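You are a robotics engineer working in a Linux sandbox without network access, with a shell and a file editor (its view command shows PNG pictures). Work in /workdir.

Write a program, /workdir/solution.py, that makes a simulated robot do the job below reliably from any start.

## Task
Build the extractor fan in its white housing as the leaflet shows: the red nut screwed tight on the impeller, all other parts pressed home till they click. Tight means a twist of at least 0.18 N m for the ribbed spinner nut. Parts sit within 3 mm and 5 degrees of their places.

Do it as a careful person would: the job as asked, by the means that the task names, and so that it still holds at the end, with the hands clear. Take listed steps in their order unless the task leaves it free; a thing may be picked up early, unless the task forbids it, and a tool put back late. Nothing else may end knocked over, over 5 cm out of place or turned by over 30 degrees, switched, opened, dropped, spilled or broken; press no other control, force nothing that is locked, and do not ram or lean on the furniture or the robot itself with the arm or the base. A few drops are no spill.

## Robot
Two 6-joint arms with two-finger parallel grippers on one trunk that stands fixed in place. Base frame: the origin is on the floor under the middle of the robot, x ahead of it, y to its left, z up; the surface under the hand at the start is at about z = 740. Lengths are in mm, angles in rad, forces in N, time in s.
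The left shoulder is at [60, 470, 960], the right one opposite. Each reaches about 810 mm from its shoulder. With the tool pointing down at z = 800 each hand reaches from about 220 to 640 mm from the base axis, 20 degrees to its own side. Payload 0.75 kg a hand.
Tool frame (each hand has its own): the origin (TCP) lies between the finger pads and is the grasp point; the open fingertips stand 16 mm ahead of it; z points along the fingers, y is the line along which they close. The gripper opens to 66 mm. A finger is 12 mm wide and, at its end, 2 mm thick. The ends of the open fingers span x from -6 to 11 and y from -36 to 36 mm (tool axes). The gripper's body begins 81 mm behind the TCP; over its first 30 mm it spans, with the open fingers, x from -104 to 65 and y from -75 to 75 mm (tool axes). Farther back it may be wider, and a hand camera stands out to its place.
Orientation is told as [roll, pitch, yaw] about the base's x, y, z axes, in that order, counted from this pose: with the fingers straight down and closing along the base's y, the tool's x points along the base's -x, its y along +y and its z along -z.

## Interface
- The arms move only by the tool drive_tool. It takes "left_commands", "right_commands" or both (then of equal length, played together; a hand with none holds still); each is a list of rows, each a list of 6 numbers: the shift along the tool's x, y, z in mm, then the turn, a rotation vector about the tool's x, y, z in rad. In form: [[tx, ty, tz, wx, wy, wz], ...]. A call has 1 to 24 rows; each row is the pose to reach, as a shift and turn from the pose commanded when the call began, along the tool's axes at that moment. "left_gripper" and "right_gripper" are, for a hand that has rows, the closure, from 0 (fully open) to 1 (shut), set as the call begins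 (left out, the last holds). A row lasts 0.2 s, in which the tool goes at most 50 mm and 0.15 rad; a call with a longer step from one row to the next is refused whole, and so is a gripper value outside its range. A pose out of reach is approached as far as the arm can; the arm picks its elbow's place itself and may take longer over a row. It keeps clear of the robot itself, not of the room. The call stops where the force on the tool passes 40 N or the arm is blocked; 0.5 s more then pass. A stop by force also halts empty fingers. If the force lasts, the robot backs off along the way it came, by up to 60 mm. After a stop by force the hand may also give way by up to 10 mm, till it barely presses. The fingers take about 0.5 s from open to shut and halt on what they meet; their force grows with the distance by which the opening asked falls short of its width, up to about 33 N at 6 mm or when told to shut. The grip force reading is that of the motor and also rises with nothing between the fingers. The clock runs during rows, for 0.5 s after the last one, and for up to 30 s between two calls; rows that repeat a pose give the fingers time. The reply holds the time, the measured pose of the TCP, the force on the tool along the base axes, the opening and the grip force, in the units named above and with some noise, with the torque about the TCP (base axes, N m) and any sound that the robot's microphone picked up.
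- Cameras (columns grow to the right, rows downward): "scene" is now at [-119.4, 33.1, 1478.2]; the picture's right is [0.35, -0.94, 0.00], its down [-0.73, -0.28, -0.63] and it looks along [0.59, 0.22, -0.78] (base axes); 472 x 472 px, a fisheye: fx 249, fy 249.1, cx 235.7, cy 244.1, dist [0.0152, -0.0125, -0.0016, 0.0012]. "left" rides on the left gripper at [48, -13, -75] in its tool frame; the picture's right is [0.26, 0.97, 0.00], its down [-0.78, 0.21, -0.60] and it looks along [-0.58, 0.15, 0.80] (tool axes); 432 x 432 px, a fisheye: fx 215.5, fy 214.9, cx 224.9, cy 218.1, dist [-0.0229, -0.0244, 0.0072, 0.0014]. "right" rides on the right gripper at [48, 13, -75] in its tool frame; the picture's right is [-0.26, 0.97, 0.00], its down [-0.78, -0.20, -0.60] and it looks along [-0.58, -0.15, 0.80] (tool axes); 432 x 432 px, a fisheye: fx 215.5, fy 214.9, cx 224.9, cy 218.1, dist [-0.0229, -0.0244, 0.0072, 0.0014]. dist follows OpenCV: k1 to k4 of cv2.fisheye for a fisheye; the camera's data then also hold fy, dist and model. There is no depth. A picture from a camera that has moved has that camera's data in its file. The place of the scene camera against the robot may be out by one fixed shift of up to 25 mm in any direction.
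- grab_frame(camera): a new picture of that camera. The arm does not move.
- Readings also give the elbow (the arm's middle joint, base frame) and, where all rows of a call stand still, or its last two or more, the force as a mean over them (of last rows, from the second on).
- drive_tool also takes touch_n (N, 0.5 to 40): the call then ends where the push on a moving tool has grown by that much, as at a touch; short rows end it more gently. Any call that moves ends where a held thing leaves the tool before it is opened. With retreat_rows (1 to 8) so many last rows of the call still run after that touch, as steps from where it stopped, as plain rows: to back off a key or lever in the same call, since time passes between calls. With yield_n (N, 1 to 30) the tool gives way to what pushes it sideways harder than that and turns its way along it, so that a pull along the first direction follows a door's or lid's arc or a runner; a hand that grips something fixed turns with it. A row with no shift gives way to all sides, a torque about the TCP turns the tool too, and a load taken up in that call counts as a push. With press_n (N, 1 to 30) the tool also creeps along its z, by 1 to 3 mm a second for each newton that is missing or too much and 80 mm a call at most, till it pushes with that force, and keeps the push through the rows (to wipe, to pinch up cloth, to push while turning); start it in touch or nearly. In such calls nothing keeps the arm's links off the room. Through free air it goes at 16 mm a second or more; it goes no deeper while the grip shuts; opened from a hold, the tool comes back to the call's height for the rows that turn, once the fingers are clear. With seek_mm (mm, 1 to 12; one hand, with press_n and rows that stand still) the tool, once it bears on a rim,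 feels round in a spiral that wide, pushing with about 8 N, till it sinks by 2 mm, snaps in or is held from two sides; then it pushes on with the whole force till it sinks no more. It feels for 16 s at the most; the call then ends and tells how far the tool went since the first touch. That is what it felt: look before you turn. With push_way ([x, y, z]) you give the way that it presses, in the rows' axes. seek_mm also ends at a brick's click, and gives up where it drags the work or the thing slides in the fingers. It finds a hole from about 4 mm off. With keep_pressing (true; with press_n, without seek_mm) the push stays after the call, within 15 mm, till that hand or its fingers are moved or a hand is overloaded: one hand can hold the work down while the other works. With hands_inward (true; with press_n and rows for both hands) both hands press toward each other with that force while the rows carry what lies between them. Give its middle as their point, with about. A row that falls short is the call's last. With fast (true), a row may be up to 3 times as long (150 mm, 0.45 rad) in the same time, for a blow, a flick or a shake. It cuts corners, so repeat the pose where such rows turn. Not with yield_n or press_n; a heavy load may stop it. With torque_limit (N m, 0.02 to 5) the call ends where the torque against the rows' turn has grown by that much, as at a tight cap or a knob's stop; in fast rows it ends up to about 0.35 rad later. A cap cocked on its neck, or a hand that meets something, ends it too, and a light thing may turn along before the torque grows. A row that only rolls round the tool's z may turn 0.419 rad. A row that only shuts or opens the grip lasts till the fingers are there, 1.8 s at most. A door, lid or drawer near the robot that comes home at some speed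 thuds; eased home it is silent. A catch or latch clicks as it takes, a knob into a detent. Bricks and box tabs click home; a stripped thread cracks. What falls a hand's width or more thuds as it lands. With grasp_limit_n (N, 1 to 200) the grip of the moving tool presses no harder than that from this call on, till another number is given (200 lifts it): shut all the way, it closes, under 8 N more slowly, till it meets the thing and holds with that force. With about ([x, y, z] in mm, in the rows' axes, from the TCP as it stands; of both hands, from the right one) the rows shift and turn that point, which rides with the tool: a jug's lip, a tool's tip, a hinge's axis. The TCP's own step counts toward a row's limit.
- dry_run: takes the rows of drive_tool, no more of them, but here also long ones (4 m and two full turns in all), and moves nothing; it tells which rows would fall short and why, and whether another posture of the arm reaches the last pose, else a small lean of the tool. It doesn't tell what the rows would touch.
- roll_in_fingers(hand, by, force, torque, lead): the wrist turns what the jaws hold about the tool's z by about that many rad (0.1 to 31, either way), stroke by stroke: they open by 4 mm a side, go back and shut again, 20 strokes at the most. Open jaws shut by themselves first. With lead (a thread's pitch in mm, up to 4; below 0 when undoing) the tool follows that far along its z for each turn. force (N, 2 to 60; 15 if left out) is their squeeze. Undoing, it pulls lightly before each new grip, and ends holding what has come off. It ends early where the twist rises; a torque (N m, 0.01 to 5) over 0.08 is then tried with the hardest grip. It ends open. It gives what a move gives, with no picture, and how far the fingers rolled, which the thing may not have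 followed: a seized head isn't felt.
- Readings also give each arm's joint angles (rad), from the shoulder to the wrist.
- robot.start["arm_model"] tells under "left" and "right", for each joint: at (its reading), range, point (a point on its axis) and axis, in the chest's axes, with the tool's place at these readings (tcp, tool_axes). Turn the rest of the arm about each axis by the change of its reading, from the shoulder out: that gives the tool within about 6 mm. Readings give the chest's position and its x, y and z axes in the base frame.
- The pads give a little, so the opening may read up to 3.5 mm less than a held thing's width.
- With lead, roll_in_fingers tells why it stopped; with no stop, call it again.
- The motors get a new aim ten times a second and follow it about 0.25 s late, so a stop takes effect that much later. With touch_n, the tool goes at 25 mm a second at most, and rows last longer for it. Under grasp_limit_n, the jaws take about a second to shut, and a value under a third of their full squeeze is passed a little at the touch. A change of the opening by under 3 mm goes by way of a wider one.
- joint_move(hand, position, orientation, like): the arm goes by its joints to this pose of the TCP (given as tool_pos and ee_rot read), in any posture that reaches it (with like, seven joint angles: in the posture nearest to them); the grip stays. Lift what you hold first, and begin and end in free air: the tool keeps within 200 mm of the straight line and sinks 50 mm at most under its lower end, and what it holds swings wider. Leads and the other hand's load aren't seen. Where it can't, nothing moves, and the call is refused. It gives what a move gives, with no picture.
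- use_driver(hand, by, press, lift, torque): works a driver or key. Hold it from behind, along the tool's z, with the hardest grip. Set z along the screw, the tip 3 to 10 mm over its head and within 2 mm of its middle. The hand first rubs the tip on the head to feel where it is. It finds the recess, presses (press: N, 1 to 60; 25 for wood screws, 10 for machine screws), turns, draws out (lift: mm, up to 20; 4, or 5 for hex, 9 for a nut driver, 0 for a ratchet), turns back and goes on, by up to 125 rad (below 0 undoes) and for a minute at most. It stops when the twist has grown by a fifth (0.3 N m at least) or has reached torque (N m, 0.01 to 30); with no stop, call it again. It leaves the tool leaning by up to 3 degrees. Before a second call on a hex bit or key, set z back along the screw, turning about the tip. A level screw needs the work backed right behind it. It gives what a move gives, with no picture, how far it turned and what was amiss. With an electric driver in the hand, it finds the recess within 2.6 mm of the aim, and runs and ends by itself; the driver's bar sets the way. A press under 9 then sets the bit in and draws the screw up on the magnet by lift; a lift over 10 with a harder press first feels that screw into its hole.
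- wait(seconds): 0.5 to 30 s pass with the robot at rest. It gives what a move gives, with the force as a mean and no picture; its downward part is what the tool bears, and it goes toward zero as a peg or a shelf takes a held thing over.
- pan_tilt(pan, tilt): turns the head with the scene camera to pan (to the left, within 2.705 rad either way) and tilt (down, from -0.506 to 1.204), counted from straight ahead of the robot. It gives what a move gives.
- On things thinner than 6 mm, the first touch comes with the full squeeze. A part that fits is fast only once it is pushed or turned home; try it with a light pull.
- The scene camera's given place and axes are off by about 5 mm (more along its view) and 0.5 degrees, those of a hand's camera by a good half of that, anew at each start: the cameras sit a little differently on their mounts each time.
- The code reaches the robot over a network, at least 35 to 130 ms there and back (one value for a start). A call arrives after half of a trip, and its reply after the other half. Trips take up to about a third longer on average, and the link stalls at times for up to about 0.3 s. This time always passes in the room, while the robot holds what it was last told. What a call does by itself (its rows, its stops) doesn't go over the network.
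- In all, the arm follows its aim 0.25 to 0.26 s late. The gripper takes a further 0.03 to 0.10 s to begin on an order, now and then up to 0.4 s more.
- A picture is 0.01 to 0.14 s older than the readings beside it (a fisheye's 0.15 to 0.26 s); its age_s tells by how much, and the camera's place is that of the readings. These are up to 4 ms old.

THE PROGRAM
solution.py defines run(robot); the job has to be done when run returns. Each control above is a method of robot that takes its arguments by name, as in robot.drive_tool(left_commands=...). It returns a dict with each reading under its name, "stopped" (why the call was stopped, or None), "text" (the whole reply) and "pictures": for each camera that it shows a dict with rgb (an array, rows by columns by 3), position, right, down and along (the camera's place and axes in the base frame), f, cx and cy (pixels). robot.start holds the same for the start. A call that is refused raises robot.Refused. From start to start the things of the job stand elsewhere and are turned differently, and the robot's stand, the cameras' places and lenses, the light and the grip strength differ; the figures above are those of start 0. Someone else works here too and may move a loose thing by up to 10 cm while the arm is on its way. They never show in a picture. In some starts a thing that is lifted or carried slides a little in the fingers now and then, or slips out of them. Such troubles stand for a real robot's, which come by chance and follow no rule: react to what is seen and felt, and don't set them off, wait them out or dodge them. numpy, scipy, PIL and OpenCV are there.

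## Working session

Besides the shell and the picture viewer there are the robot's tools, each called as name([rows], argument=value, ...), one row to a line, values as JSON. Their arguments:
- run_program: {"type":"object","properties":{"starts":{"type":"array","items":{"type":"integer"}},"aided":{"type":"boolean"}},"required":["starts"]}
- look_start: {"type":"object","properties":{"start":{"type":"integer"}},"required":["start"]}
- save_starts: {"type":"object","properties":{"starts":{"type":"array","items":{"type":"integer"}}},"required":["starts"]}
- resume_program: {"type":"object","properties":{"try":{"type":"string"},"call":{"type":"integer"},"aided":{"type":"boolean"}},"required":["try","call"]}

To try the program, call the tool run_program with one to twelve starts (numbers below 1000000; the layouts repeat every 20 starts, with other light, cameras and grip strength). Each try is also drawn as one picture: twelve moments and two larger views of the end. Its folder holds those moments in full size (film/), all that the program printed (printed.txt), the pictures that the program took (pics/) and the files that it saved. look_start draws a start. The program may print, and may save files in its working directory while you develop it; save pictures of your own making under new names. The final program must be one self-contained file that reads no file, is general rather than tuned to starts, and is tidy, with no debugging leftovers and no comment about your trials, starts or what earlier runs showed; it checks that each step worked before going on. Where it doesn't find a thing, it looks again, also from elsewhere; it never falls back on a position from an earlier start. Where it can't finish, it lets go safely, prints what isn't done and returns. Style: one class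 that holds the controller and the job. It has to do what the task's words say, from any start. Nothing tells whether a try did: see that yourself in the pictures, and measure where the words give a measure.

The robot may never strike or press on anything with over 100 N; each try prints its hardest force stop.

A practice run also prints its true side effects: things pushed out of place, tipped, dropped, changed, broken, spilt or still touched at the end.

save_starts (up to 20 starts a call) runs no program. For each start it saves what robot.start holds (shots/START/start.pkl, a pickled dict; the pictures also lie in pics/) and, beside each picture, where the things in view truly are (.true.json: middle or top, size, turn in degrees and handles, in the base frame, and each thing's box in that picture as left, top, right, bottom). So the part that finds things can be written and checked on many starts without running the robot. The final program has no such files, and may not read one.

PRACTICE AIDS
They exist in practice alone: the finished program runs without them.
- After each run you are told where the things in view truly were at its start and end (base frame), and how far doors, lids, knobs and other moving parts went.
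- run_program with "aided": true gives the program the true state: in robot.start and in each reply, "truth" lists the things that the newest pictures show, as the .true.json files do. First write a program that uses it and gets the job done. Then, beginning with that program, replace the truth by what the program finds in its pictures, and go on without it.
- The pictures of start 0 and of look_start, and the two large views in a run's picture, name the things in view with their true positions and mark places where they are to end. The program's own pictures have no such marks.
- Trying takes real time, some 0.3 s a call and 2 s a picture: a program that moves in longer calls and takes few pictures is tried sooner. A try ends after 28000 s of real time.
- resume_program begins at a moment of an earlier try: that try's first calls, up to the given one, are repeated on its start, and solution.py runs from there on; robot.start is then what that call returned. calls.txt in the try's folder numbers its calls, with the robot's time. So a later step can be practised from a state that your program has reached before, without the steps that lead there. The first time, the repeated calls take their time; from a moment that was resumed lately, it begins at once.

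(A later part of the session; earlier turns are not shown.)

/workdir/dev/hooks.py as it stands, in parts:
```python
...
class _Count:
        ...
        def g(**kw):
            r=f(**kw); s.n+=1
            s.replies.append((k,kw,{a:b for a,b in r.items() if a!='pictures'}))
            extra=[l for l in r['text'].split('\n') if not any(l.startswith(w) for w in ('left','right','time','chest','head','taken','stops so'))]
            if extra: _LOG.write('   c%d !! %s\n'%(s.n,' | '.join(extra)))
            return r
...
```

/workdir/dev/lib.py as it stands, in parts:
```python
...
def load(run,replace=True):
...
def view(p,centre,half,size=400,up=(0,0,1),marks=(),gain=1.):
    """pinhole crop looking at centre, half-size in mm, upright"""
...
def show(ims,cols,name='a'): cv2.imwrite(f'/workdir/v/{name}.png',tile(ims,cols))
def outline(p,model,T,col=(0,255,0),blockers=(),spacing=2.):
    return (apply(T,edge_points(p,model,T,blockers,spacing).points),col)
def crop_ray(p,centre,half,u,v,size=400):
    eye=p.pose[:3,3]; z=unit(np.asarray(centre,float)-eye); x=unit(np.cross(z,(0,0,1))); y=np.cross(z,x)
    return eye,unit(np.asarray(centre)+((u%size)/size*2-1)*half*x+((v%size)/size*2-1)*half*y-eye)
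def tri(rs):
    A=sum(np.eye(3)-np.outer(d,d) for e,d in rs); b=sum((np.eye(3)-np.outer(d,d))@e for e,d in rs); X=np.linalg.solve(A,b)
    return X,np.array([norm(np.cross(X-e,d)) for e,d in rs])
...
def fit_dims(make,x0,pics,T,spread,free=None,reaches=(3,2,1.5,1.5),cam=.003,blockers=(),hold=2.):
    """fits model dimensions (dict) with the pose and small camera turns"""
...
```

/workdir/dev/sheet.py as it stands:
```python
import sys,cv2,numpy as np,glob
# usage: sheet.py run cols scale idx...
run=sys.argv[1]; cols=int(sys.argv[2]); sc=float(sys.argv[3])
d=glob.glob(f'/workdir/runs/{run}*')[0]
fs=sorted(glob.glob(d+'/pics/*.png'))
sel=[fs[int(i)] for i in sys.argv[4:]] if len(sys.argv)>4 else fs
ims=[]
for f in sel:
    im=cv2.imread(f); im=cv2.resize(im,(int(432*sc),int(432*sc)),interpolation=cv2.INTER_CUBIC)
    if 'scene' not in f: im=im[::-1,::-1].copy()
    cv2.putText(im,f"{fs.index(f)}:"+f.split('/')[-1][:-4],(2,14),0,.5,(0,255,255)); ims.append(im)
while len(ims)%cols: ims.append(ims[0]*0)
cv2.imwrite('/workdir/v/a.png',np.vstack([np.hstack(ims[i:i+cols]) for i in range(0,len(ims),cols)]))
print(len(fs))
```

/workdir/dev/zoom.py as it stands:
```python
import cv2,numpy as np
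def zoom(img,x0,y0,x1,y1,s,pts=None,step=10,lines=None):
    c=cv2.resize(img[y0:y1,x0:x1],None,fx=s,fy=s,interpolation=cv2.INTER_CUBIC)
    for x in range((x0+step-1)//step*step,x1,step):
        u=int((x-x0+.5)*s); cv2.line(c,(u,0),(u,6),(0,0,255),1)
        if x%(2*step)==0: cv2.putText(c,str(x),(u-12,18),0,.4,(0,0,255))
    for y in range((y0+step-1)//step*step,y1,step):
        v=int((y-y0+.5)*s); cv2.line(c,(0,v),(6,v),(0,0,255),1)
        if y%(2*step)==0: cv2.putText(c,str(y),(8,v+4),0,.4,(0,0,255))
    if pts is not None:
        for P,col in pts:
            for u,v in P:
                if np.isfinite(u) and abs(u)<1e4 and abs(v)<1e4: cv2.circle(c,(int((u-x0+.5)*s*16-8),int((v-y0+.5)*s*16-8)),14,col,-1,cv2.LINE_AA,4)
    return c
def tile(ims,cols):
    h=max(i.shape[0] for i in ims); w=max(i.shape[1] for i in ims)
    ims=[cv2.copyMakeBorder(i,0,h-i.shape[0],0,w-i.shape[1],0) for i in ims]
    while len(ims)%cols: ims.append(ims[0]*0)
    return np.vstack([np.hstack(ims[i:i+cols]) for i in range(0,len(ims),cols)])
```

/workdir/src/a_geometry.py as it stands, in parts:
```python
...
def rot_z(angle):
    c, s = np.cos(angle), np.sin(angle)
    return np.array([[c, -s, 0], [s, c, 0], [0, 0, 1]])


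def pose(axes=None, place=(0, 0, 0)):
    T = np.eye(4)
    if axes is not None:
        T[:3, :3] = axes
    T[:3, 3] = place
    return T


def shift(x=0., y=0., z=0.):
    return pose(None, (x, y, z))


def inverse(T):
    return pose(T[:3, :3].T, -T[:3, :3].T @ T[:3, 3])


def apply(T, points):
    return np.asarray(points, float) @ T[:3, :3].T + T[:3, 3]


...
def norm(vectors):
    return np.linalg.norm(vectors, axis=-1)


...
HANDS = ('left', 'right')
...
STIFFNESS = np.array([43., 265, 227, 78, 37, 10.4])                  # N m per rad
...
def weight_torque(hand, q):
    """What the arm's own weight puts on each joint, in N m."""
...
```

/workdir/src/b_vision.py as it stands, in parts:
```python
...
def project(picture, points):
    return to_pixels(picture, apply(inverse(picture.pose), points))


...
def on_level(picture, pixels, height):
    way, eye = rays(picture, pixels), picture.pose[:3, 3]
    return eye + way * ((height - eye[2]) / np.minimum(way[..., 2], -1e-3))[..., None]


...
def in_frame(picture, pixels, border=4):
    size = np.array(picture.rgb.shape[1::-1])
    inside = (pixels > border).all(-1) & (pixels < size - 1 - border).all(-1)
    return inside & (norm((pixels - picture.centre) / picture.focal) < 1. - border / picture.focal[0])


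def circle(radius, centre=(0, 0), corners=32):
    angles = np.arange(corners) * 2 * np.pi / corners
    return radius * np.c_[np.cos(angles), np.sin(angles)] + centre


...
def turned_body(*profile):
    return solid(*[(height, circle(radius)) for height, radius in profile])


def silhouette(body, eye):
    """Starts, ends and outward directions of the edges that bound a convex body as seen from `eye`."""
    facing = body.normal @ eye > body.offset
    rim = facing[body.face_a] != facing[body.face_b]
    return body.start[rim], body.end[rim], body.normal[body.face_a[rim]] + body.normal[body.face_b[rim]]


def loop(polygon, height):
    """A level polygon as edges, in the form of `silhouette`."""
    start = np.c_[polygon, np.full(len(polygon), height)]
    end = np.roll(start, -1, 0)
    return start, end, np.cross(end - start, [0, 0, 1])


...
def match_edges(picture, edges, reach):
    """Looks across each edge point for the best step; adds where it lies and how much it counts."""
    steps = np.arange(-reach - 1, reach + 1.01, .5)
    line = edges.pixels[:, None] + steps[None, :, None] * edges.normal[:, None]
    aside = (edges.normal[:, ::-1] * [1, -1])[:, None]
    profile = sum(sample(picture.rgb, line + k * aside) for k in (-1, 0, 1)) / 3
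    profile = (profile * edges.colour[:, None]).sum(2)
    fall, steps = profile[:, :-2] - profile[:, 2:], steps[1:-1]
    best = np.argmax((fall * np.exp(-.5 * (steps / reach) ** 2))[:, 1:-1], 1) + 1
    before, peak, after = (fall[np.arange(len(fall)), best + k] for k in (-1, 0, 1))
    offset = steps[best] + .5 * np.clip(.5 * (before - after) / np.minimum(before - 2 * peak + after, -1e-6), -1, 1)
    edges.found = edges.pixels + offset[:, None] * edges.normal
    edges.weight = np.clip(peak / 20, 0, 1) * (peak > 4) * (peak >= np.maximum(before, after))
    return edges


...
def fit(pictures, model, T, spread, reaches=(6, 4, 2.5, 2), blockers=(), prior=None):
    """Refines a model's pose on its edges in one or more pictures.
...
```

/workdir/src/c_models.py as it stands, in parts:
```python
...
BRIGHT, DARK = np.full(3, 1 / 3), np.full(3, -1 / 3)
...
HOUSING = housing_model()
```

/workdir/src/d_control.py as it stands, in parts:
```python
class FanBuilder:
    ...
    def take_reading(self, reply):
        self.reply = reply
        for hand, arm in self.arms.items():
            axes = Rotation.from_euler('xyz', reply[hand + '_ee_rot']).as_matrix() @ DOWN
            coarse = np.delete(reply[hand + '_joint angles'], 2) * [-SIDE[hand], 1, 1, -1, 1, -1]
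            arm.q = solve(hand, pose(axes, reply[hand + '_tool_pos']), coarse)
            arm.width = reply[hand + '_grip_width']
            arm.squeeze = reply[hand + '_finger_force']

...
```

```bash
cd /workdir; grep '!!' runs/011_start17/log.txt | cut -c1-400; cat > dev/t8.py <<'E'
from lib import *
for s in (2,8,9,17):
    P,d=load(f'011_start{s}')
    if s==17:
        for i,(k,kw,r) in enumerate(d['replies']):
            if r.get('stopped'): print(i,r['text'][:900], len(kw.get('left_commands',kw.get('right_commands'))))
    fr=d['state']['fr']
    for i in range(0,len(fr),4):
        h=fr[i][0]; L=[(a-q)*1e3 for _,k,a,q in fr[i:i+4]]
        if s in(2,9): print(s,h[0],np.round(weight_torque(h,fr[i][2])/STIFFNESS*1e3),np.round((L[0]+L[2])/2),np.round((L[1]+L[3])/2))
    X=[];Y=[]
    for sg in (1,-1):
        o=[]
        for j in range(6):
            rows=[(weight_torque(h,a)[j]/STIFFNESS[j]*1e3,(a-q)[j]*1e3) for h,k,a,q in fr if k[0]==sg]; x,y=np.array(rows).T
            o.append('%.0f(%.0f)'%(np.median(y),y.std()))
        print(s,sg,o)
E
python3 dev/t8.py
```

```text
   c120 !! stopped in row 5 (right hand): the force on the tool passed its limit at 40 N (the readings are from after the stop); the commanded pose is now the measured one
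2 l [ 0. 42. 20. -0. 16.  1.] [ -3.   3. -23.   5.  14.  -4.] [ -1. -53. -18.  -6.  -4.   5.]
2 l [ 0. 41. 18.  7.  3.  1.] [  2.   1. -17.   2.  12.  -5.] [ -1. -54.  -4. -11.  -9.   8.]
2 l [ 0. 25. 16. -1. 14.  1.] [  7.   2.  -4. -18.   0.  22.] [  4. -34. -20. -18.  -6.  20.]
2 l [ 0. 18. 15. -1. 10.  0.] [-1. -2.  2.  4.  3. -2.] [-10. -32. -13.   7.  -3. -16.]
2 l [ 0. 37. 18. -2. 14.  1.] [  4.  -2. -10. -12.   3.  16.] [ -1. -47. -13.   1.  -8.  -4.]
2 l [ 0. 34. 16.  6. -4.  0.] [-1. -3.  0. -5.  3.  1.] [ -3. -47. -11.  -9.  -4.   0.]
2 r [ 0. 42. 20.  0. 15. -1.] [ 3. -3. -4.  3. -0.  5.] [ -6. -63.  -6.   2.  -5.  -8.]
2 r [ 0. 41. 18. -7.  3. -0.] [    0.   -10.     1.  3147.  2198. -3139.] [   -2.   -54.   -14.  3144.  2208. -3146.]
2 r [ 0. 25. 16.  1. 13. -1.] [    4.    -2.     1.  3143.   625. -3142.] [    1.   -40.   -10.  3128.   633. -3131.]
2 r [ 0. 18. 14.  1.  9. -1.] [ -382.  -215.   269.  3019.   822. -2866.] [ -387.  -217.   270.  3017.   822. -2876.]
2 r [ 0. 37. 18.  2. 13. -1.] [-454. -317.  876. -325. -226.  399.] [-457. -366.  871. -326. -219.  397.]
2 r [ 0. 34. 15. -6. -5. -0.] [ -712.  -436.   961.   817.   731. -1976.] [ -711.  -528.  1119.   759.   670. -1939.]
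2 1 ['1(235)', '-3(147)', '-1(344)', '4(1345)', '7(647)', '-4(1369)']
2 -1 ['-3(234)', '-48(154)', '-10(377)', '2(1343)', '-4(650)', '-8(1365)']
8 1 ['0(210)', '-7(133)', '3(306)', '2(1348)', '7(643)', '-2(1359)']
8 -1 ['-5(210)', '-50(142)', '-10(344)', '-1(1349)', '-3(648)', '-3(1355)']
9 l [ 0. 42. 20. -0. 15. -0.] [ 4. -5. -4.  1.  5.  4.] [ -1. -50. -25.  -6.  -1.   1.]
9 l [ 0. 41. 18.  7.  3. -0.] [  3.   3. -17.  -1.   9.  -5.] [ -5. -56.  -6. -10. -11.   3.]
9 l [ 0. 25. 16. -1. 14. -0.] [ 3. -0.  3.  6. -1. -4.] [ -1. -33. -13.   3. -12.  -1.]
9 l [ 0. 18. 14. -1.  9. -0.] [-0. -2.  3.  0.  4.  1.] [ -7. -28. -13.   3.  -8. -10.]
9 l [ 0. 37. 18. -2. 14. -0.] [ 2. -3. -3.  1.  5.  1.] [ -5. -50. -12.   8. -11.  -7.]
9 l [ 0. 34. 16.  7. -4. -0.] [ 2.  0. -7.  1.  9. -3.] [ -6. -49.  -9.  -7.  -7.  -1.]
9 r [ 0. 41. 20. -0. 14.  1.] [  5.  -3. -14.  -2.   5.   9.] [ -1. -50. -18.  -2.  -7.   1.]
9 r [ 0. 41. 18. -8.  2.  1.] [    4.    -4.   -13.  3144.  2253. -3132.] [    1.   -49.   -18.  3143.  2264. -3138.]
9 r [ 0. 25. 16.  1. 13.  0.] [    5.     1.    -5.  3137.   682. -3136.] [   -2.   -36.   -17.  3140.   693. -3142.]
9 r [ 0. 18. 14.  1.  9.  0.] [    2.     3.     0.  3142.  1081. -3144.] [   -4.   -28.   -11.  3142.  1086. -3143.]
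9 r [ 0. 37. 18.  2. 13.  0.] [  13.  315. -600.  592.  103. -500.] [   7.  286. -618.  588.  101. -497.]
9 r [ 0. 34. 16. -7. -5.  0.] [ -112.   517.  -802.  4487.  1941. -5102.] [ -104.   484.  -818.  4488.  1929. -5109.]
9 1 ['3(32)', '1(161)', '-6(263)', '7(1647)', '11(785)', '-8(1757)']
9 -1 ['-3(28)', '-40(165)', '-15(266)', '8(1648)', '-3(790)', '-10(1758)']
119 time: 207.4
left_tool_pos: [396.2, 325.2, 983.4]
left_ee_rot: [-0.037, -0.199, -0.344]
left_force: [-0.8, -0.1, -0.7]
left_moment: [-0.04, 0.0, 0.01]
left_grip_width: 65.9
left_finger_force: 0.1
left_joint angles: [0.393, -0.07, 0.0, 1.925, 0.03, 1.087, 0.031]
left_elbow: [96.1, 455.0, 1263.1]
right_tool_pos: [592.2, -62.1, 832.0]
right_ee_rot: [0.052, -0.845, 0.604]
right_force: [-10.2, -7.2, 2.5]
right_moment: [-0.01, -0.07, -0.05]
right_grip_width: 65.9
right_finger_force: 0.1
right_joint angles: [0.648, 0.838, 0.0, 1.267, 0.106, 0.194, -0.077]
right_elbow: [269.0, -311.0, 1117.1]
right joints allow a turn about the tool's z of: [3.142, -2.967]
chest position: [0.1, -0.0, 960.0]
chest axes: [[1.0, 0.0, 0.0], [0.0, 1.0, 0.0], [0.0, 0.0, 1.0]]
head pan, tilt: [-0.344, 1.201]
stops so far: 1, the hardest at 40 N
stopped in row 5 (right hand): the force on the tool passed its limit at 40  5
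17 1 ['3(213)', '-5(151)', '3(283)', '4(1349)', '10(669)', '-0(1366)']
17 -1 ['-3(212)', '-49(157)', '-14(309)', '-1(1349)', '-0(674)', '-2(1363)']
```

```bash
cd /workdir; cat > dev/t8.py <<'E'
from lib import *
S=pickle.load(open('shots/0/start.pkl','rb'))
for h in HANDS:
    m=S['arm_model'][h]; print(h,[ (j['range']) for j in m['joints']] if 'joints' in m else m)
P,d=load('011_start9')
for i,(k,kw,r) in enumerate(d['replies']):
    if k=='drive_tool' and (i in range(51,56) or i in range(88,98)):
        h='left' if 'left_commands' in kw else 'right'
        print(i,h,len(kw[h+'_commands']),r['time'],r[h+'_joint angles'],r[h+'_tool_pos'],r[h+'_ee_rot'],r['text'].split('\n')[-1][:100])
E
python3 dev/t8.py
```

```text
left {'at': [1.04563, 0.20804, 0.0, 1.21807, 0.00035, 1.72788, 1.04406], 'range': [[-3.05433, 3.05433], [-1.81514, 1.22173], [0.0, 0.0], [0.03491, 3.10669], [-3.05433, 3.05433], [-1.8326, 2.19911], [-3.05433, 3.05433]], 'point': [[60.0, 470.0, -48.0], [60.0, 470.0, 0.0], [60.0, 470.0, 0.0], [120.3, 366.0, 281.2], [219.5, 194.7, 310.1], [269.1, 109.1, 324.5], [268.4, 110.2, 219.8]], 'axis': [[0.0, 0.0, -1.0], [0.8652, 0.5014, 0.0], [0.0, 0.0, 0.0], [0.8652, 0.5014, 0.0], [-0.4961, 0.8562, -0.1443], [0.8653, 0.5013, -0.0004], [0.0065, -0.0105, 0.9999]], 'slides': [False, False, False, False, False, False, False], 'tcp': [267.9, 111.2, 124.8], 'tool_axes': [[-1.0, 0.0008, 0.0057], [0.0009, 0.9999, 0.0104], [-0.0057, 0.0105, -0.9999]]}
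right {'at': [0.87581, 0.12392, 0.0, 1.35333, 0.0, 1.67691, 0.87354], 'range': [[-3.05433, 3.05433], [-1.81514, 1.22173], [0.0, 0.0], [0.03491, 3.10669], [-3.05433, 3.05433], [-1.8326, 2.19911], [-3.05433, 3.05433]], 'point': [[60.0, -470.0, -48.1], [60.0, -470.0, 0.0], [60.0, -470.0, 0.0], [121.6, -396.1, 290.3], [249.1, -243.2, 309.0], [312.8, -166.7, 318.4], [312.0, -167.7, 213.7]], 'axis': [[0.0, 0.0, 1.0], [-0.7681, 0.6404, 0.0], [0.0, 0.0, 0.0], [-0.7681, 0.6404, 0.0], [0.6376, 0.7647, 0.0935], [-0.7681, 0.6404, 0.0001], [-0.008, -0.0095, -0.9999]], 'slides': [False, False, False, False, False, False, False], 'tcp': [311.3, -168.6, 118.7], 'tool_axes': [[-1.0, -0.0014, 0.0072], [-0.0015, 1.0, -0.0094], [-0.0072, -0.0095, -0.9999]]}
51 left 6 77.1 [0.756, 0.944, 0.0, 0.777, -0.002, 0.749, 0.045] [569.1, -8.9, 886.6] [-0.035, -0.672, -0.698] head pan, tilt: [0.241, 0.489]
52 left 6 78.9 [0.752, 0.997, 0.0, 0.796, -0.012, 0.75, 0.051] [565.3, 0.4, 842.4] [-0.021, -0.6, -0.7] head pan, tilt: [0.241, 0.489]
53 left 13 82.1 [0.471, 0.984, 0.0, 0.815, 0.883, 1.063, -1.403] [572.7, 56.7, 879.0] [-0.038, -0.864, -1.517] head pan, tilt: [0.241, 0.489]
54 left 6 83.8 [0.476, 0.976, 0.0, 0.817, 0.887, 1.058, -1.403] [572.2, 54.1, 883.8] [-0.026, -0.869, -1.526] head pan, tilt: [0.241, 0.489]
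55 left 6 85.7 [0.468, 1.031, 0.0, 0.813, 0.88, 1.079, -1.396] [567.8, 61.5, 848.2] [-0.119, -0.832, -1.459] head pan, tilt: [0.241, 0.489]
88 right 6 148.4 [0.71, 0.935, 0.0, 0.803, 0.035, 0.792, 0.005] [578.0, -17.9, 876.7] [0.047, -0.611, 0.672] head pan, tilt: [0.241, 0.489]
89 right 6 150.2 [0.716, 0.991, 0.0, 0.789, 0.035, 0.815, 0.016] [570.5, -19.6, 841.1] [0.051, -0.545, 0.667] head pan, tilt: [0.241, 0.489]
90 right 13 153.5 [0.436, 0.983, 0.0, 0.817, 0.92, 1.131, -1.429] [572.4, -72.1, 882.8] [0.103, -0.885, 1.492] head pan, tilt: [0.241, 0.489]
91 right 6 155.3 [0.433, 0.983, 0.0, 0.81, 0.922, 1.122, -1.429] [577.0, -73.1, 886.0] [0.084, -0.892, 1.496] head pan, tilt: [0.241, 0.489]
92 right 6 157.1 [0.438, 1.021, 0.0, 0.829, 0.925, 1.129, -1.429] [567.2, -73.5, 855.6] [0.171, -0.864, 1.438] head pan, tilt: [0.241, 0.489]
93 right 6 158.8 [0.435, 0.983, 0.0, 0.806, 0.918, 1.126, -1.428] [576.8, -72.8, 886.5] [0.082, -0.89, 1.499] head pan, tilt: [0.241, 0.489]
94 right 6 160.8 [0.436, 1.035, 0.0, 0.801, 0.916, 1.14, -1.419] [570.0, -73.6, 855.1] [0.167, -0.861, 1.442] head pan, tilt: [0.241, 0.489]
95 right 18 165.0 [0.606, 0.223, 0.0, 2.028, 2.978, -0.342, -2.855] [446.0, -215.5, 880.4] [0.028, -0.553, 0.45] head pan, tilt: [0.241, 0.489]
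96 right 6 166.8 [0.599, 0.227, 0.0, 2.016, 2.985, -0.339, -2.861] [451.9, -215.6, 883.3] [0.033, -0.566, 0.44] head pan, tilt: [0.241, 0.489]
97 right 6 168.5 [0.607, 0.264, 0.0, 2.032, 2.974, -0.351, -2.845] [440.9, -218.8, 860.3] [0.019, -0.504, 0.449] head pan, tilt: [0.241, 0.489]
```

```bash
cd /workdir; sed -i 's/\[-SIDE\[hand\], 1, 1, -1, 1, -1\]/[-SIDE[hand], 1, 1, -SIDE[hand], 1, -SIDE[hand]]/' src/d_control.py; cat > dev/t6.py <<'E'
from lib import *
ims=[]
for s in (2,8,9,17):
    P,d=load(f'011_start{s}')
    ims+=[cv2.resize(p.rgb[::-1,::-1,::-1].astype(np.uint8),(300,300),interpolation=cv2.INTER_AREA) for p in P[-6:]]
show(ims,6)
E
python3 dev/t6.py
```

```text
(no output)
```

View /workdir/v/a.png

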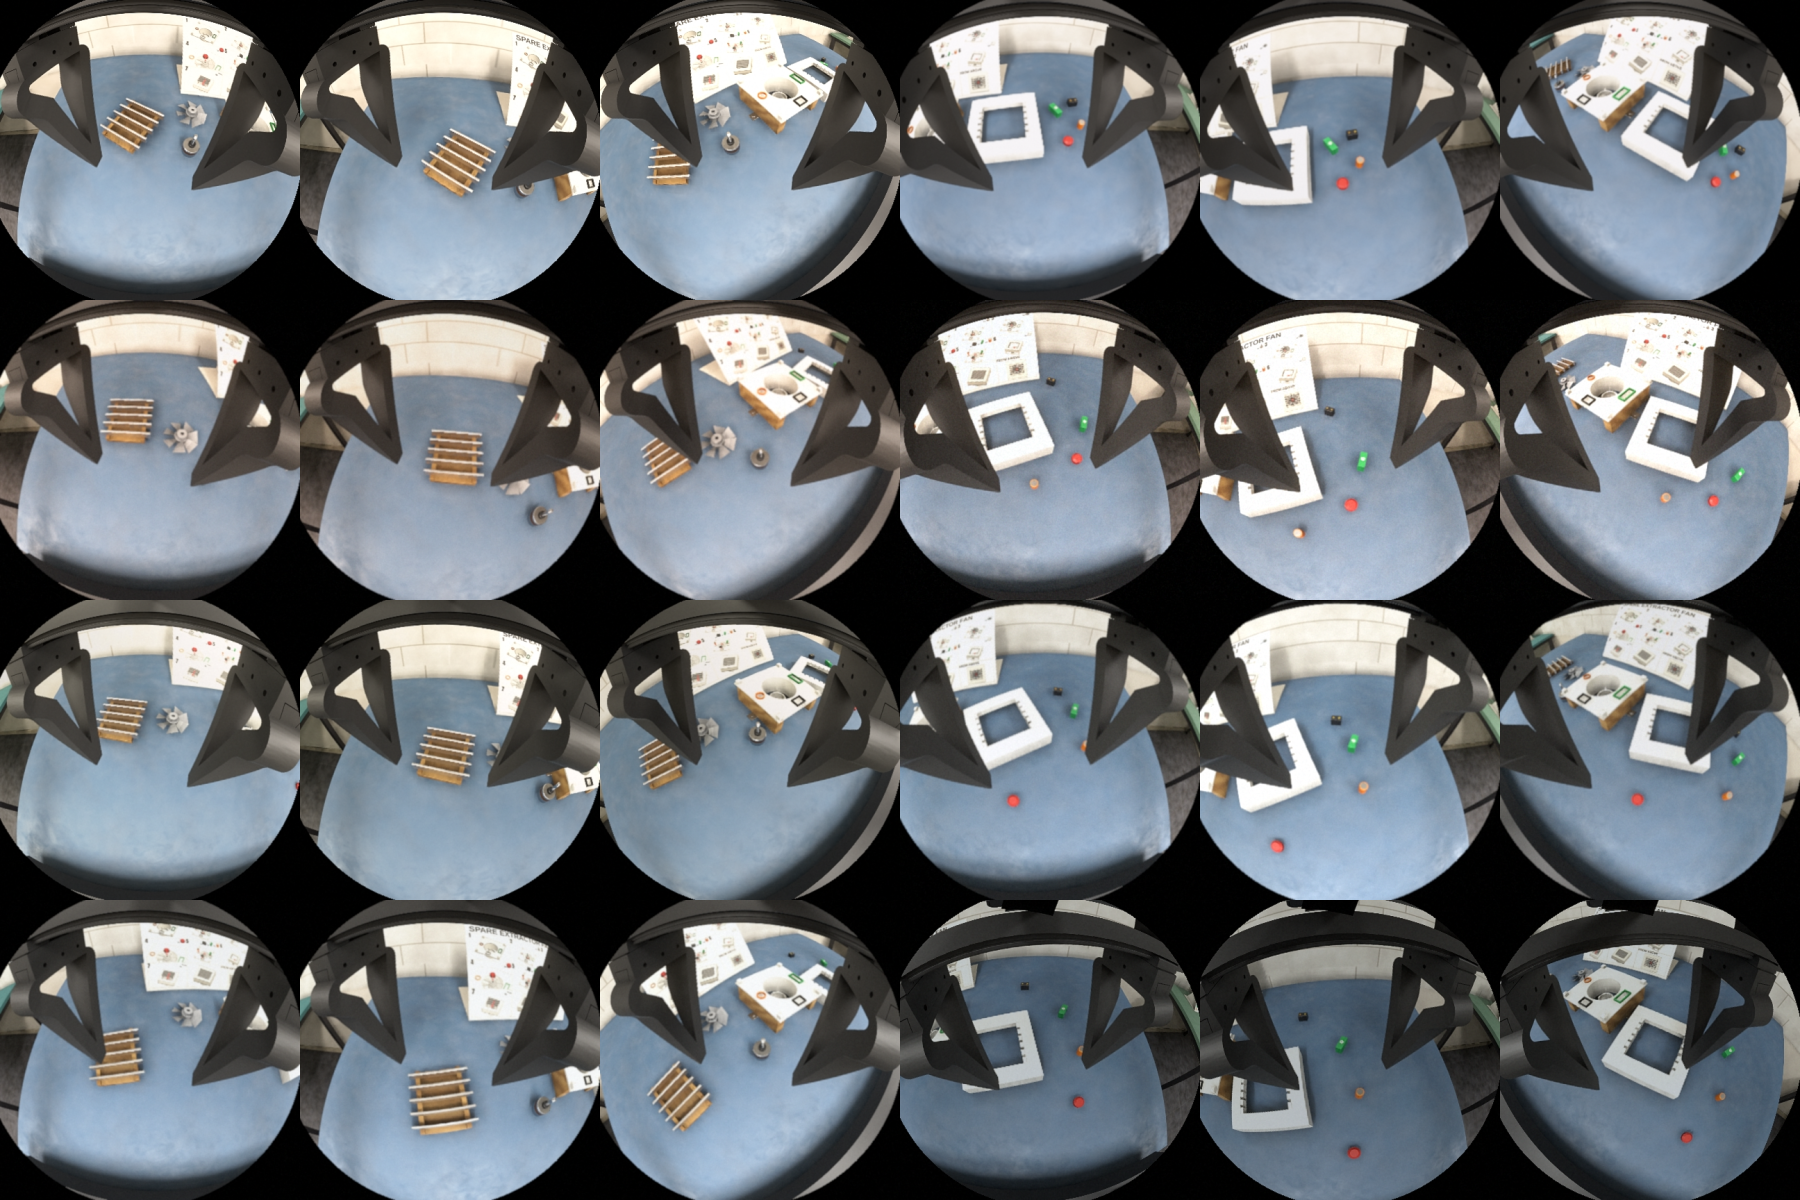

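```bash
cd /workdir; cat > dev/t6.py <<'E'
from lib import *
P,d=load('006'); H=d['state']['housing']
ims=[view(P[34],[574,-435,748],22),view(P[35],[574,-435,748],22),view(P[35],[569,-364,752],22),view(P[33],[674,-318,752],35),view(P[30],[710,-268,752],35,gain=1.6)]
ims+=[view(P[18],apply(H,[-80,80,5]),22),view(P[16],apply(H,[-80,-80,5]),22,gain=.6),view(P[18],apply(H,[-72,0,5]),30,gain=1.5)]
show(ims,4)
E
python3 dev/t6.py; python3 dev/sheet.py 003 1 1 0 >/dev/null; python3 dev/t6.py; ls runs/003_start0/pics/*.png | wc -l
```

```text
35
```

View /workdir/v/a.png

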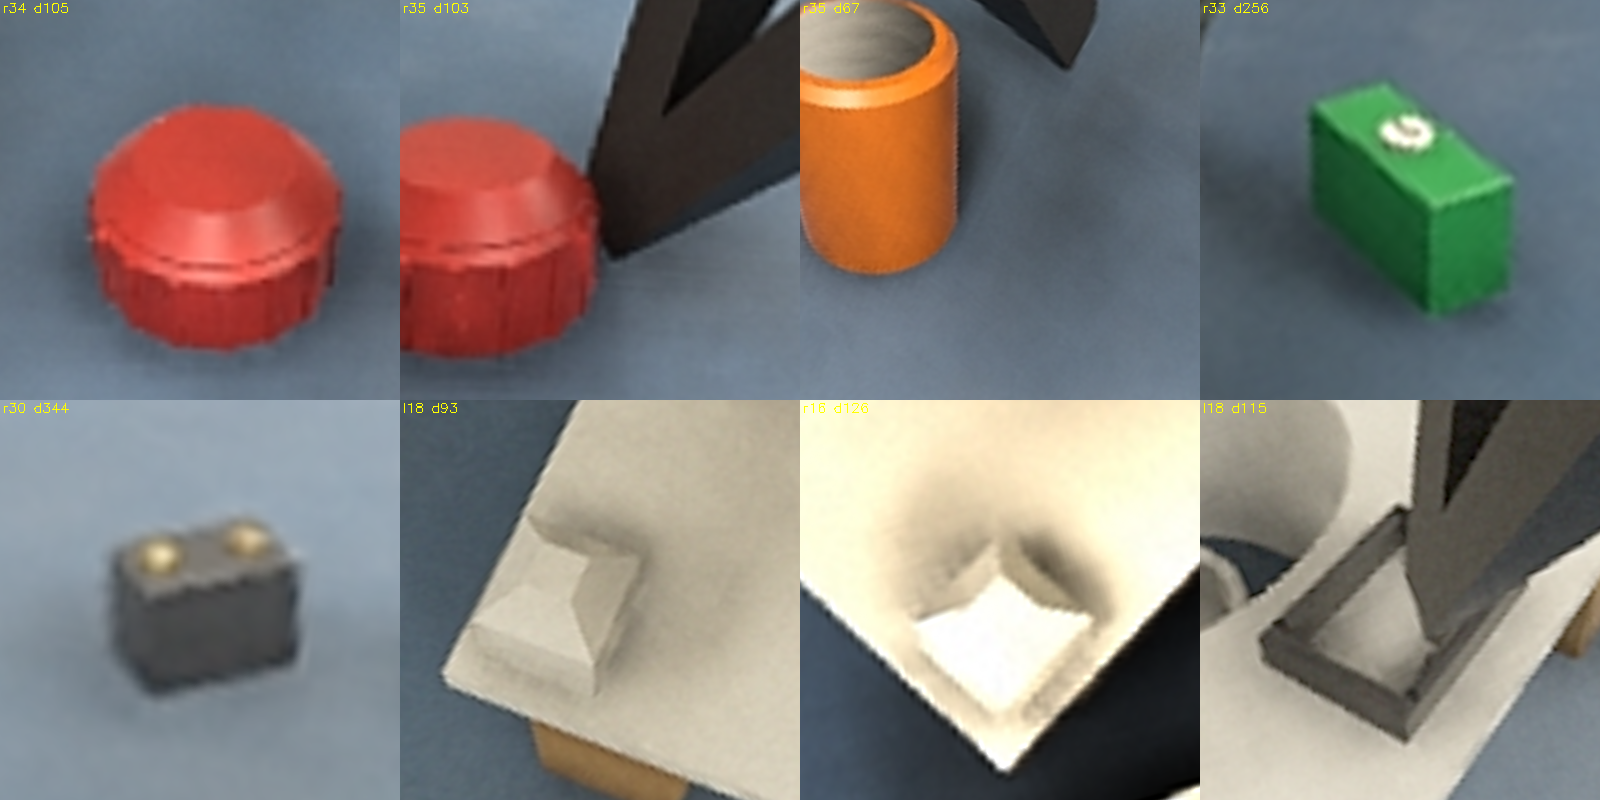

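```bash
cd /workdir; python3 - <<'E'
s=open('src/b_vision.py').read()
old=s[s.index("    profile = (profile * edges.colour"):s.index("    best = np.argmax((fall")]
new="""    change, steps = profile[:, :-2] - profile[:, 2:], steps[1:-1]
    fall = np.where(edges.colour.any(1)[:, None], (change * edges.colour[:, None]).sum(2), norm(change) / 1.7)
"""
s=s.replace(old,new)
open('src/b_vision.py','w').write(s)
E
cat > dev/t6.py <<'E'
from lib import *
P,d=load('006'); H=d['state']['housing']
ANY=np.zeros(3); WARM=np.array([1,0,-1.])
def ring(r,z): return loop(circle(r,corners=48),z)
def motor(x):
    can=turned_body((0,x['r']),(x['h']-1,x['r']),(x['h'],x['r']-1)); boss=turned_body((x['h'],x['rb']),(x['hb']-.7,x['rb']),(x['hb'],x['rb']-.7)); shaft=turned_body((x['hb'],x['rs']),(x['top']-1,x['rs']),(x['top'],x['rs']-1))
    band=turned_body((x['b0'],x['r']+.1),(x['b1'],x['r']+.1))
    def edges(eye):
        s,e,o=ring(x['r']+.1,x['b1']); s0,e0,o0=ring(x['r']+.1,x['b0']); up=np.tile([0,0,1.],(len(s),1))
        return [(*silhouette(can,eye),ANY),(*silhouette(boss,eye),DARK),(s,e,up,WARM),(s0,e0,-up,WARM),(*silhouette(shaft,eye),ANY)]
    return Record(edges=edges,bodies=[can,boss,shaft])
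pics=[P[i] for i in (19,20,21,22,23)]
T=shift(428.5,155.3,740); sp=np.array([3,3,.5,.001,.001,1e-6])
x,T,pp=fit_dims(motor,dict(r=21,h=27,rb=9,hb=35,rs=4,top=72,b0=13,b1=21),pics,T,sp,cam=.005)
ims=[view(p,T[:3,3]+[0,0,36],45,marks=[outline(p,motor(x),T)]) for p in pp[1:]]
def imp(x):
    hub=turned_body((0,x['r']),(x['h'],x['r'])); neck=turned_body((x['h'],x['rn']),(x['top']-.7,x['rn']),(x['top'],x['rn']-.7))
    def edges(eye):
        return [(*silhouette(neck,eye),ANY),(*ring(x['r'],x['h']),ANY),(*ring(x['rh'],x['top']),DARK),(*ring(x['rn']-.3,x['top']-.3),BRIGHT)]
    return Record(edges=edges,bodies=[hub,neck])
T=shift(624,202.5,740)
x,T,pp=fit_dims(imp,dict(r=17,h=14,rn=12.5,top=26,rh=4.5),[P[i] for i in (24,25,26)],T,sp,cam=.005)
ims+=[view(p,T[:3,3]+[0,0,16],30,marks=[outline(p,imp(x),T)]) for p in pp]
def nut(x):
    b=turned_body((0,x['r']),(x['h'],x['r']),(x['top'],x['rt']))
    return Record(edges=lambda eye:[(*silhouette(b,eye),np.array([1,-.5,-.5]))],bodies=[b])
T=shift(575,-435,740)
x,T,pp=fit_dims(nut,dict(r=13,h=10,rt=8,top=16),[P[i] for i in (34,)],T,np.array([5,5,.5,.001,.001,1e-6]),cam=.002,reaches=(8,5,3,2,2),free=['r','h','rt'])
ims+=[view(p,T[:3,3]+[0,0,8],22,marks=[outline(p,nut(x),T)]) for p in pp]
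show(ims,4)
E
python3 dev/t6.py
```

```text
r=21.14(0.12) h=29.52(0.38) rb=9.02(0.10) hb=36.91(0.43) rs=3.69(0.09) top=72.40(0.40) b0=14.88(0.32) b1=22.67(0.30) | at [427.89 155.78 740.57] yaw 0.0 rms 0.30
r=17.16(0.24) h=14.62(0.85) rn=13.63(0.16) top=26.61(0.77) rh=4.17(0.17) | at [624.04 202.49 740.08] yaw 0.0 rms 0.35
r=13.50(0.17) h=9.86(0.45) rt=7.58(0.37) | at [ 572.76 -436.47  739.97] yaw -0.0 rms 0.21
```

View /workdir/v/a.png

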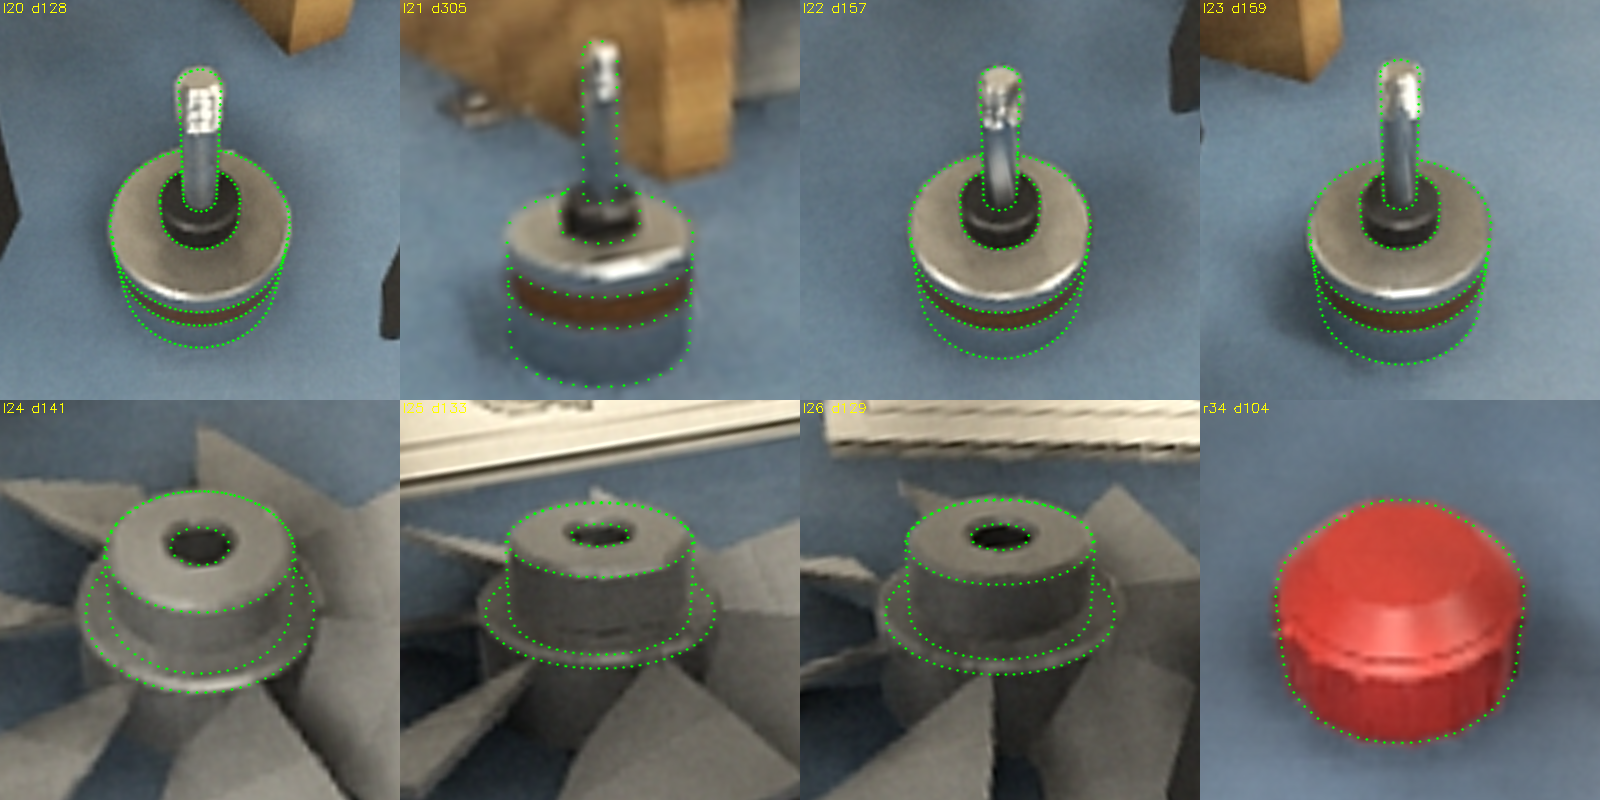

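```bash
cd /workdir; cat > dev/t6.py <<'E'
from lib import *
P,d=load('006')
c=[629,205,755]; R=lambda i,u,v:crop_ray(P[i],c,50,u,v); O=np.array([624.04,202.5,740])
for nm,L in (('A outer top',[(24,33,1110),(25,425,1105),(26,812,1049)]),('A outer bot',[(24,106,1164),(25,502,1120),(26,812,1080)]),('A inner top',[(24,168,1064),(25,572,1042),(26,930,1035)]),
  ('B inner top',[(24,250,1062),(25,660,1043),(26,1000,1053)]),('B outer bot',[(24,325,1168),(25,741,1113),(26,1000,1162)]),('B outer top',[(25,567,1188),(26,853,1162)]),('C outer top',[(24,15,1035),(25,428,1017),(26,830,980)]),('C outer bot',[(24,64,992),(26,897,980)])):
    X,e=tri([R(*a) for a in L]); X=X-O; print(nm,'r %.1f a %.1f z %.1f'%(np.hypot(*X[:2]),np.degrees(np.arctan2(X[1],X[0])),X[2]),e)
show([view(P[i],O+[0,0,10],52,520,gain=1.3) for i in (24,25,26)],3)
E
python3 dev/t6.py
```

```text
A outer top r 47.9 a 102.3 z 4.9 [0.64 0.59 0.39]
A outer bot r 47.8 a 136.5 z 16.0 [0.39 0.29 0.45]
A inner top r 20.5 a 132.5 z 15.7 [0.33 0.37 0.27]
B inner top r 20.0 a -173.8 z 16.7 [0.6  0.84 0.26]
B outer bot r 47.7 a -171.8 z 15.9 [0.27 1.01 0.77]
B outer top r 46.9 a 150.0 z 2.4 [0.17 0.17]
C outer top r 45.1 a 89.5 z 19.5 [1.75 1.58 0.43]
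C outer bot r 41.9 a 57.8 z 9.5 [1.2 1.2]
```

View /workdir/v/a.png

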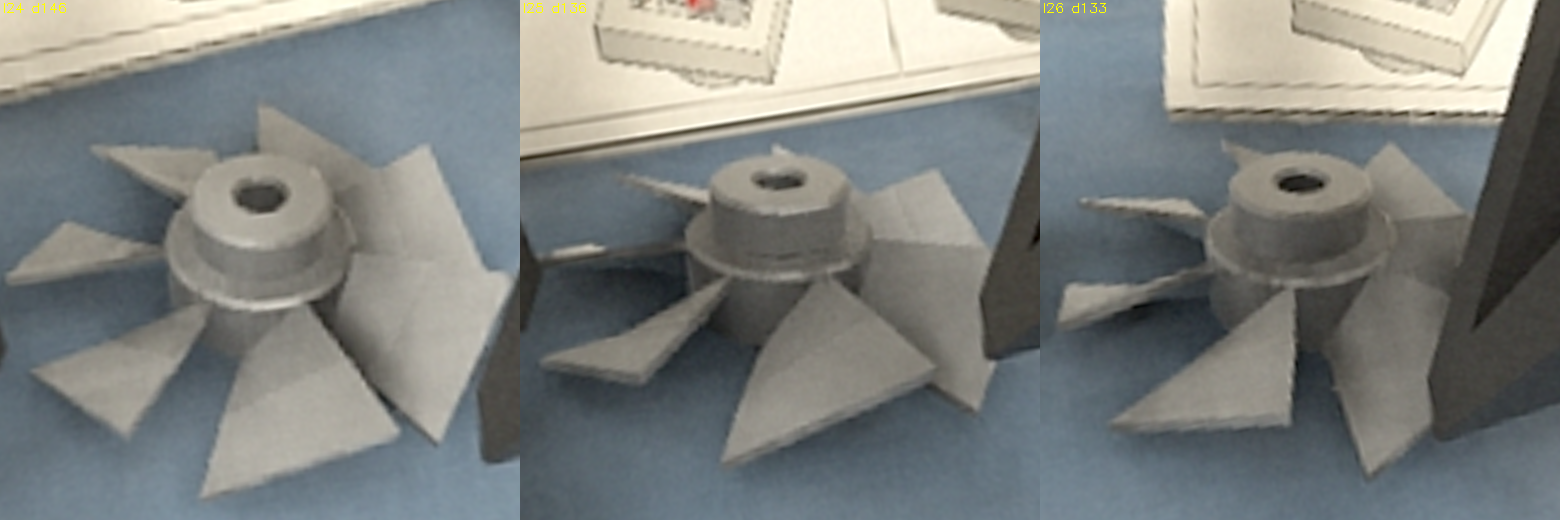

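```bash
cd /workdir; cat >> dev/lib.py <<'E'
import json
def truth(start):
    T={}
    for f in glob.glob(f'/workdir/shots/{start%20}/pics/*.true.json'):
        for t in json.load(open(f))['things']: T[(t['name'],tuple(t['centre']))]=t
    out={}
    for key,nm in (('motor','motor'),('impeller','impeller'),('nut','nut'),('capac','capacitor'),('timer','timer'),('switch','switch'),('cover','cover'),('grille','slat')):
        L=sorted([t for (n,c),t in T.items() if key in n],key=lambda t:t['centre'][0])
        for i,t in enumerate(L): out[nm+(str(i) if nm=='slat' else '')]=pose(rot_z(np.radians(t['yaw']+90)),[*t['centre'][:2],t['foot_top_z'][0]])
    return out
E
cat > dev/t6.py <<'E'
from lib import *
ims=[]
for s in (2,8,9,17):
    P,d=load(f'011_start{s}')
    for p in (P[-4],P[-2]):
        px=np.stack(np.meshgrid(np.arange(432),np.arange(432)),-1).astype(float)
        X=on_level(p,px,740); L=np.log(cv2.GaussianBlur(p.rgb,(0,0),.7)+6)
        ok=(X[...,0]>300)&(X[...,0]<800)&(abs(X[...,1])<520)&(L[...,2]-L[...,0]>.15)&in_frame(p,px)
        ref=np.median(L[ok],0); print(s,p.hand,np.exp(ref))
        D=L-ref; w=D[...,0]-D[...,2]; g=2*D[...,1]-D[...,0]-D[...,2]; l=D.mean(2)
        tr=truth(s); o=[]
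        for nm,pt in (('motor',[-5,15,30]),('motor',[-12,0,35]),('impeller',[-5,9,26]),('impeller',[-35,0,9]),('slat2',[9,0,5]),('slat2',[-5,0,20]),('nut',[-5,0,14]),('capacitor',[-12,0,15]),('capacitor',[-5,0,25]),('timer',[-17,0,22]),('switch',[-12,0,15]),('cover',[-80,0,42])):
            if nm in tr and (tr[nm][1,3]>0)==(p.hand=='left'):
                u,v=project(p,tr[nm][:3,3]+pt+[7,0,0]*np.array(1)).round().astype(int); o.append('%s %.2f %.2f %.2f'%(nm[:5],w[v,u],g[v,u],l[v,u]))
        print('   ',' | '.join(o))
        if s in (9,17): ims+=[cv2.applyColorMap(np.clip(a[::-1,::-1]*80+100,0,255).astype(np.uint8),cv2.COLORMAP_TURBO)[20:330,60:372] for a in (w,g,l)]
show(ims,6)
E
python3 dev/t6.py
```

```text
2 left [160.53 181.34 202.01]
    motor 0.43 0.02 -0.18 | motor 0.36 -0.00 -0.88 | impel 0.32 -0.01 0.11 | impel 0.31 -0.00 -0.07 | slat2 0.84 0.07 -0.62 | slat2 1.02 0.13 -0.70
2 right [142.19 160.33 182.24]
    nut 1.35 -0.82 -0.26 | timer -0.05 1.44 -0.20 | switc 0.20 -0.04 -1.10 | cover 0.25 -0.01 0.43
8 left [157.9  171.02 187.67]
    motor 0.40 0.02 -0.22 | motor 0.38 -0.01 -0.43 | impel 0.33 -0.01 0.08 | impel 0.31 -0.01 0.11 | slat2 0.38 0.01 0.18 | slat2 0.63 0.02 -0.27
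8 right [161.69 176.07 194.41]
    nut 1.13 -0.70 -0.20 | capac 0.56 0.03 0.19 | capac 0.30 0.01 0.32 | timer -0.05 1.50 -0.21 | switc 0.24 -0.06 -1.06 | cover 0.19 0.01 0.39
9 left [134.36 154.84 172.42]
    motor 0.42 0.01 -0.47 | motor 0.41 0.02 -0.65 | impel 0.36 0.01 -0.66 | impel 0.32 0.00 -0.03 | slat2 0.93 0.11 -0.56 | slat2 0.57 0.02 -0.14
9 right [151.87 175.94 200.3 ]
    nut 1.12 -0.69 -0.14 | capac 0.08 -0.05 -0.10 | capac 0.67 -0.03 0.06 | timer -0.08 0.15 -0.40 | switc 0.04 -0.04 -1.19 | cover 0.28 -0.02 0.40
17 left [139.78 162.1  184.97]
    motor 0.40 0.01 -0.41 | motor 0.38 0.01 -0.52 | impel 0.32 -0.00 -0.34 | impel 0.30 -0.01 -0.02 | slat2 0.99 0.11 -0.54 | slat2 0.45 0.01 0.01
17 right [ 89.24 106.71 123.13]
    nut 1.21 -0.77 -0.02 | capac 0.61 -0.17 -0.05 | capac 0.63 0.01 0.02 | timer -0.16 1.06 -0.57 | switc 0.15 -0.04 -1.28 | cover 0.28 -0.03 0.59
```

View /workdir/v/a.png

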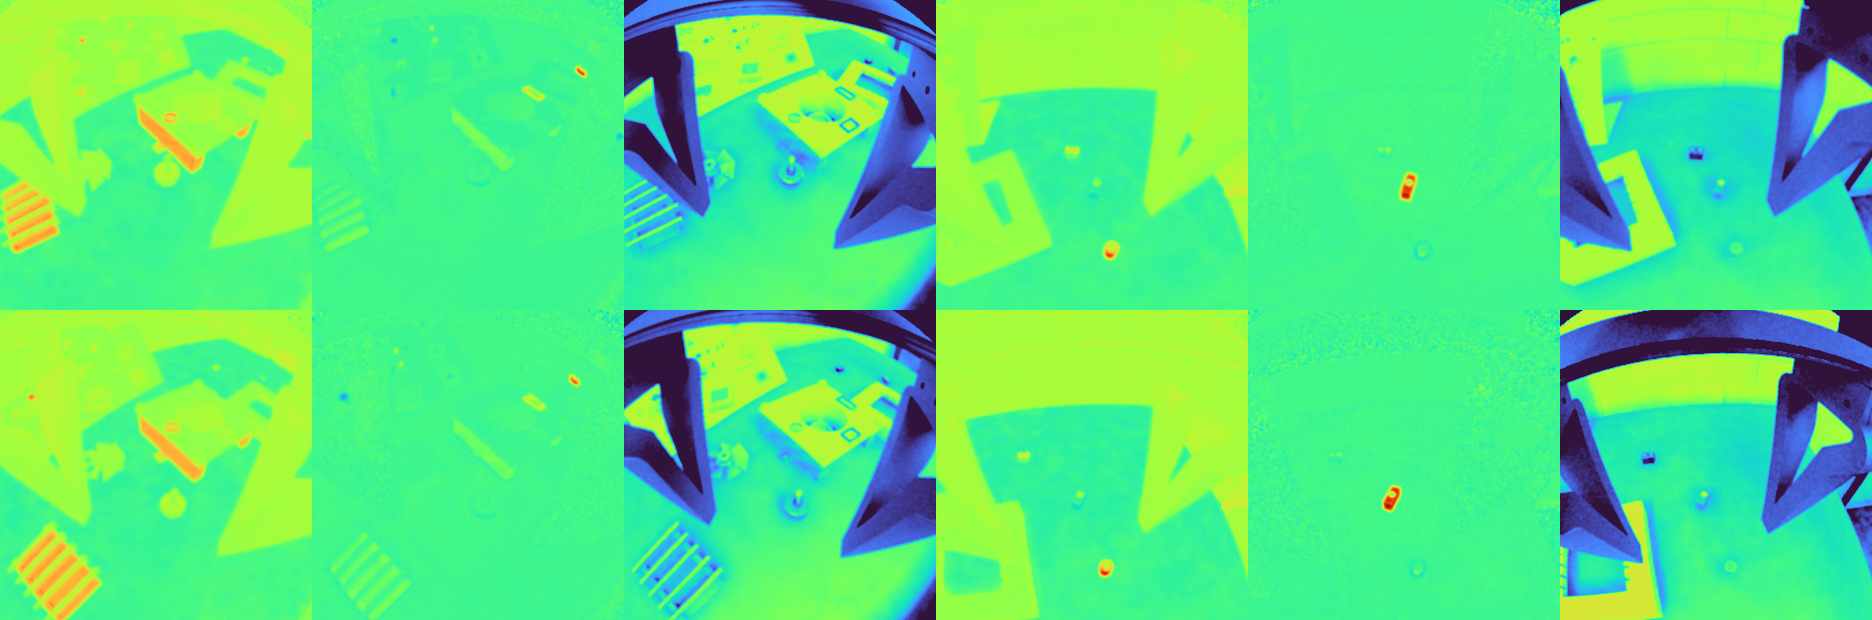

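```bash
cd /workdir; cat > dev/t6.py <<'E'
from lib import *
ANY=np.zeros(3)
def ring(r,z): return loop(circle(r,corners=48),z)
P,d=load('011_start8'); H=d['state']['housing']; pics=[]
for p in P[:18]:
    f=fit([p],HOUSING,H,np.array([3,3,3,.01,.01,.01])); p.pose=inverse(f.pose)@p.pose; p.blockers=[(b,inverse(f.pose)@T,m) for b,T,m in p.blockers]
    eye=p.pose[:3,3]; el=np.degrees(np.arctan2(eye[2]+40,norm(eye[:2])))
    if el>50: pics.append(p); print(p.index,eye,el)
r=[(P[i].pose[:3,3],) for i in range(3)]
ims=[]
for p in pics[:8]:
    ims.append(view(p,[0,0,-35],40,380,marks=[(ring(24,z)[0],c) for z,c in((-30,(0,255,0)),(-40,(0,0,255)))]))
show(ims,4)
E
python3 dev/t6.py
```

```text
4 [-98.4  132.28 157.97] 50.21308417046563
13 [ -89.47 -127.94  156.31] 51.5045914667607
17 [-125.09  -56.6   126.38] 50.469451724204525
```

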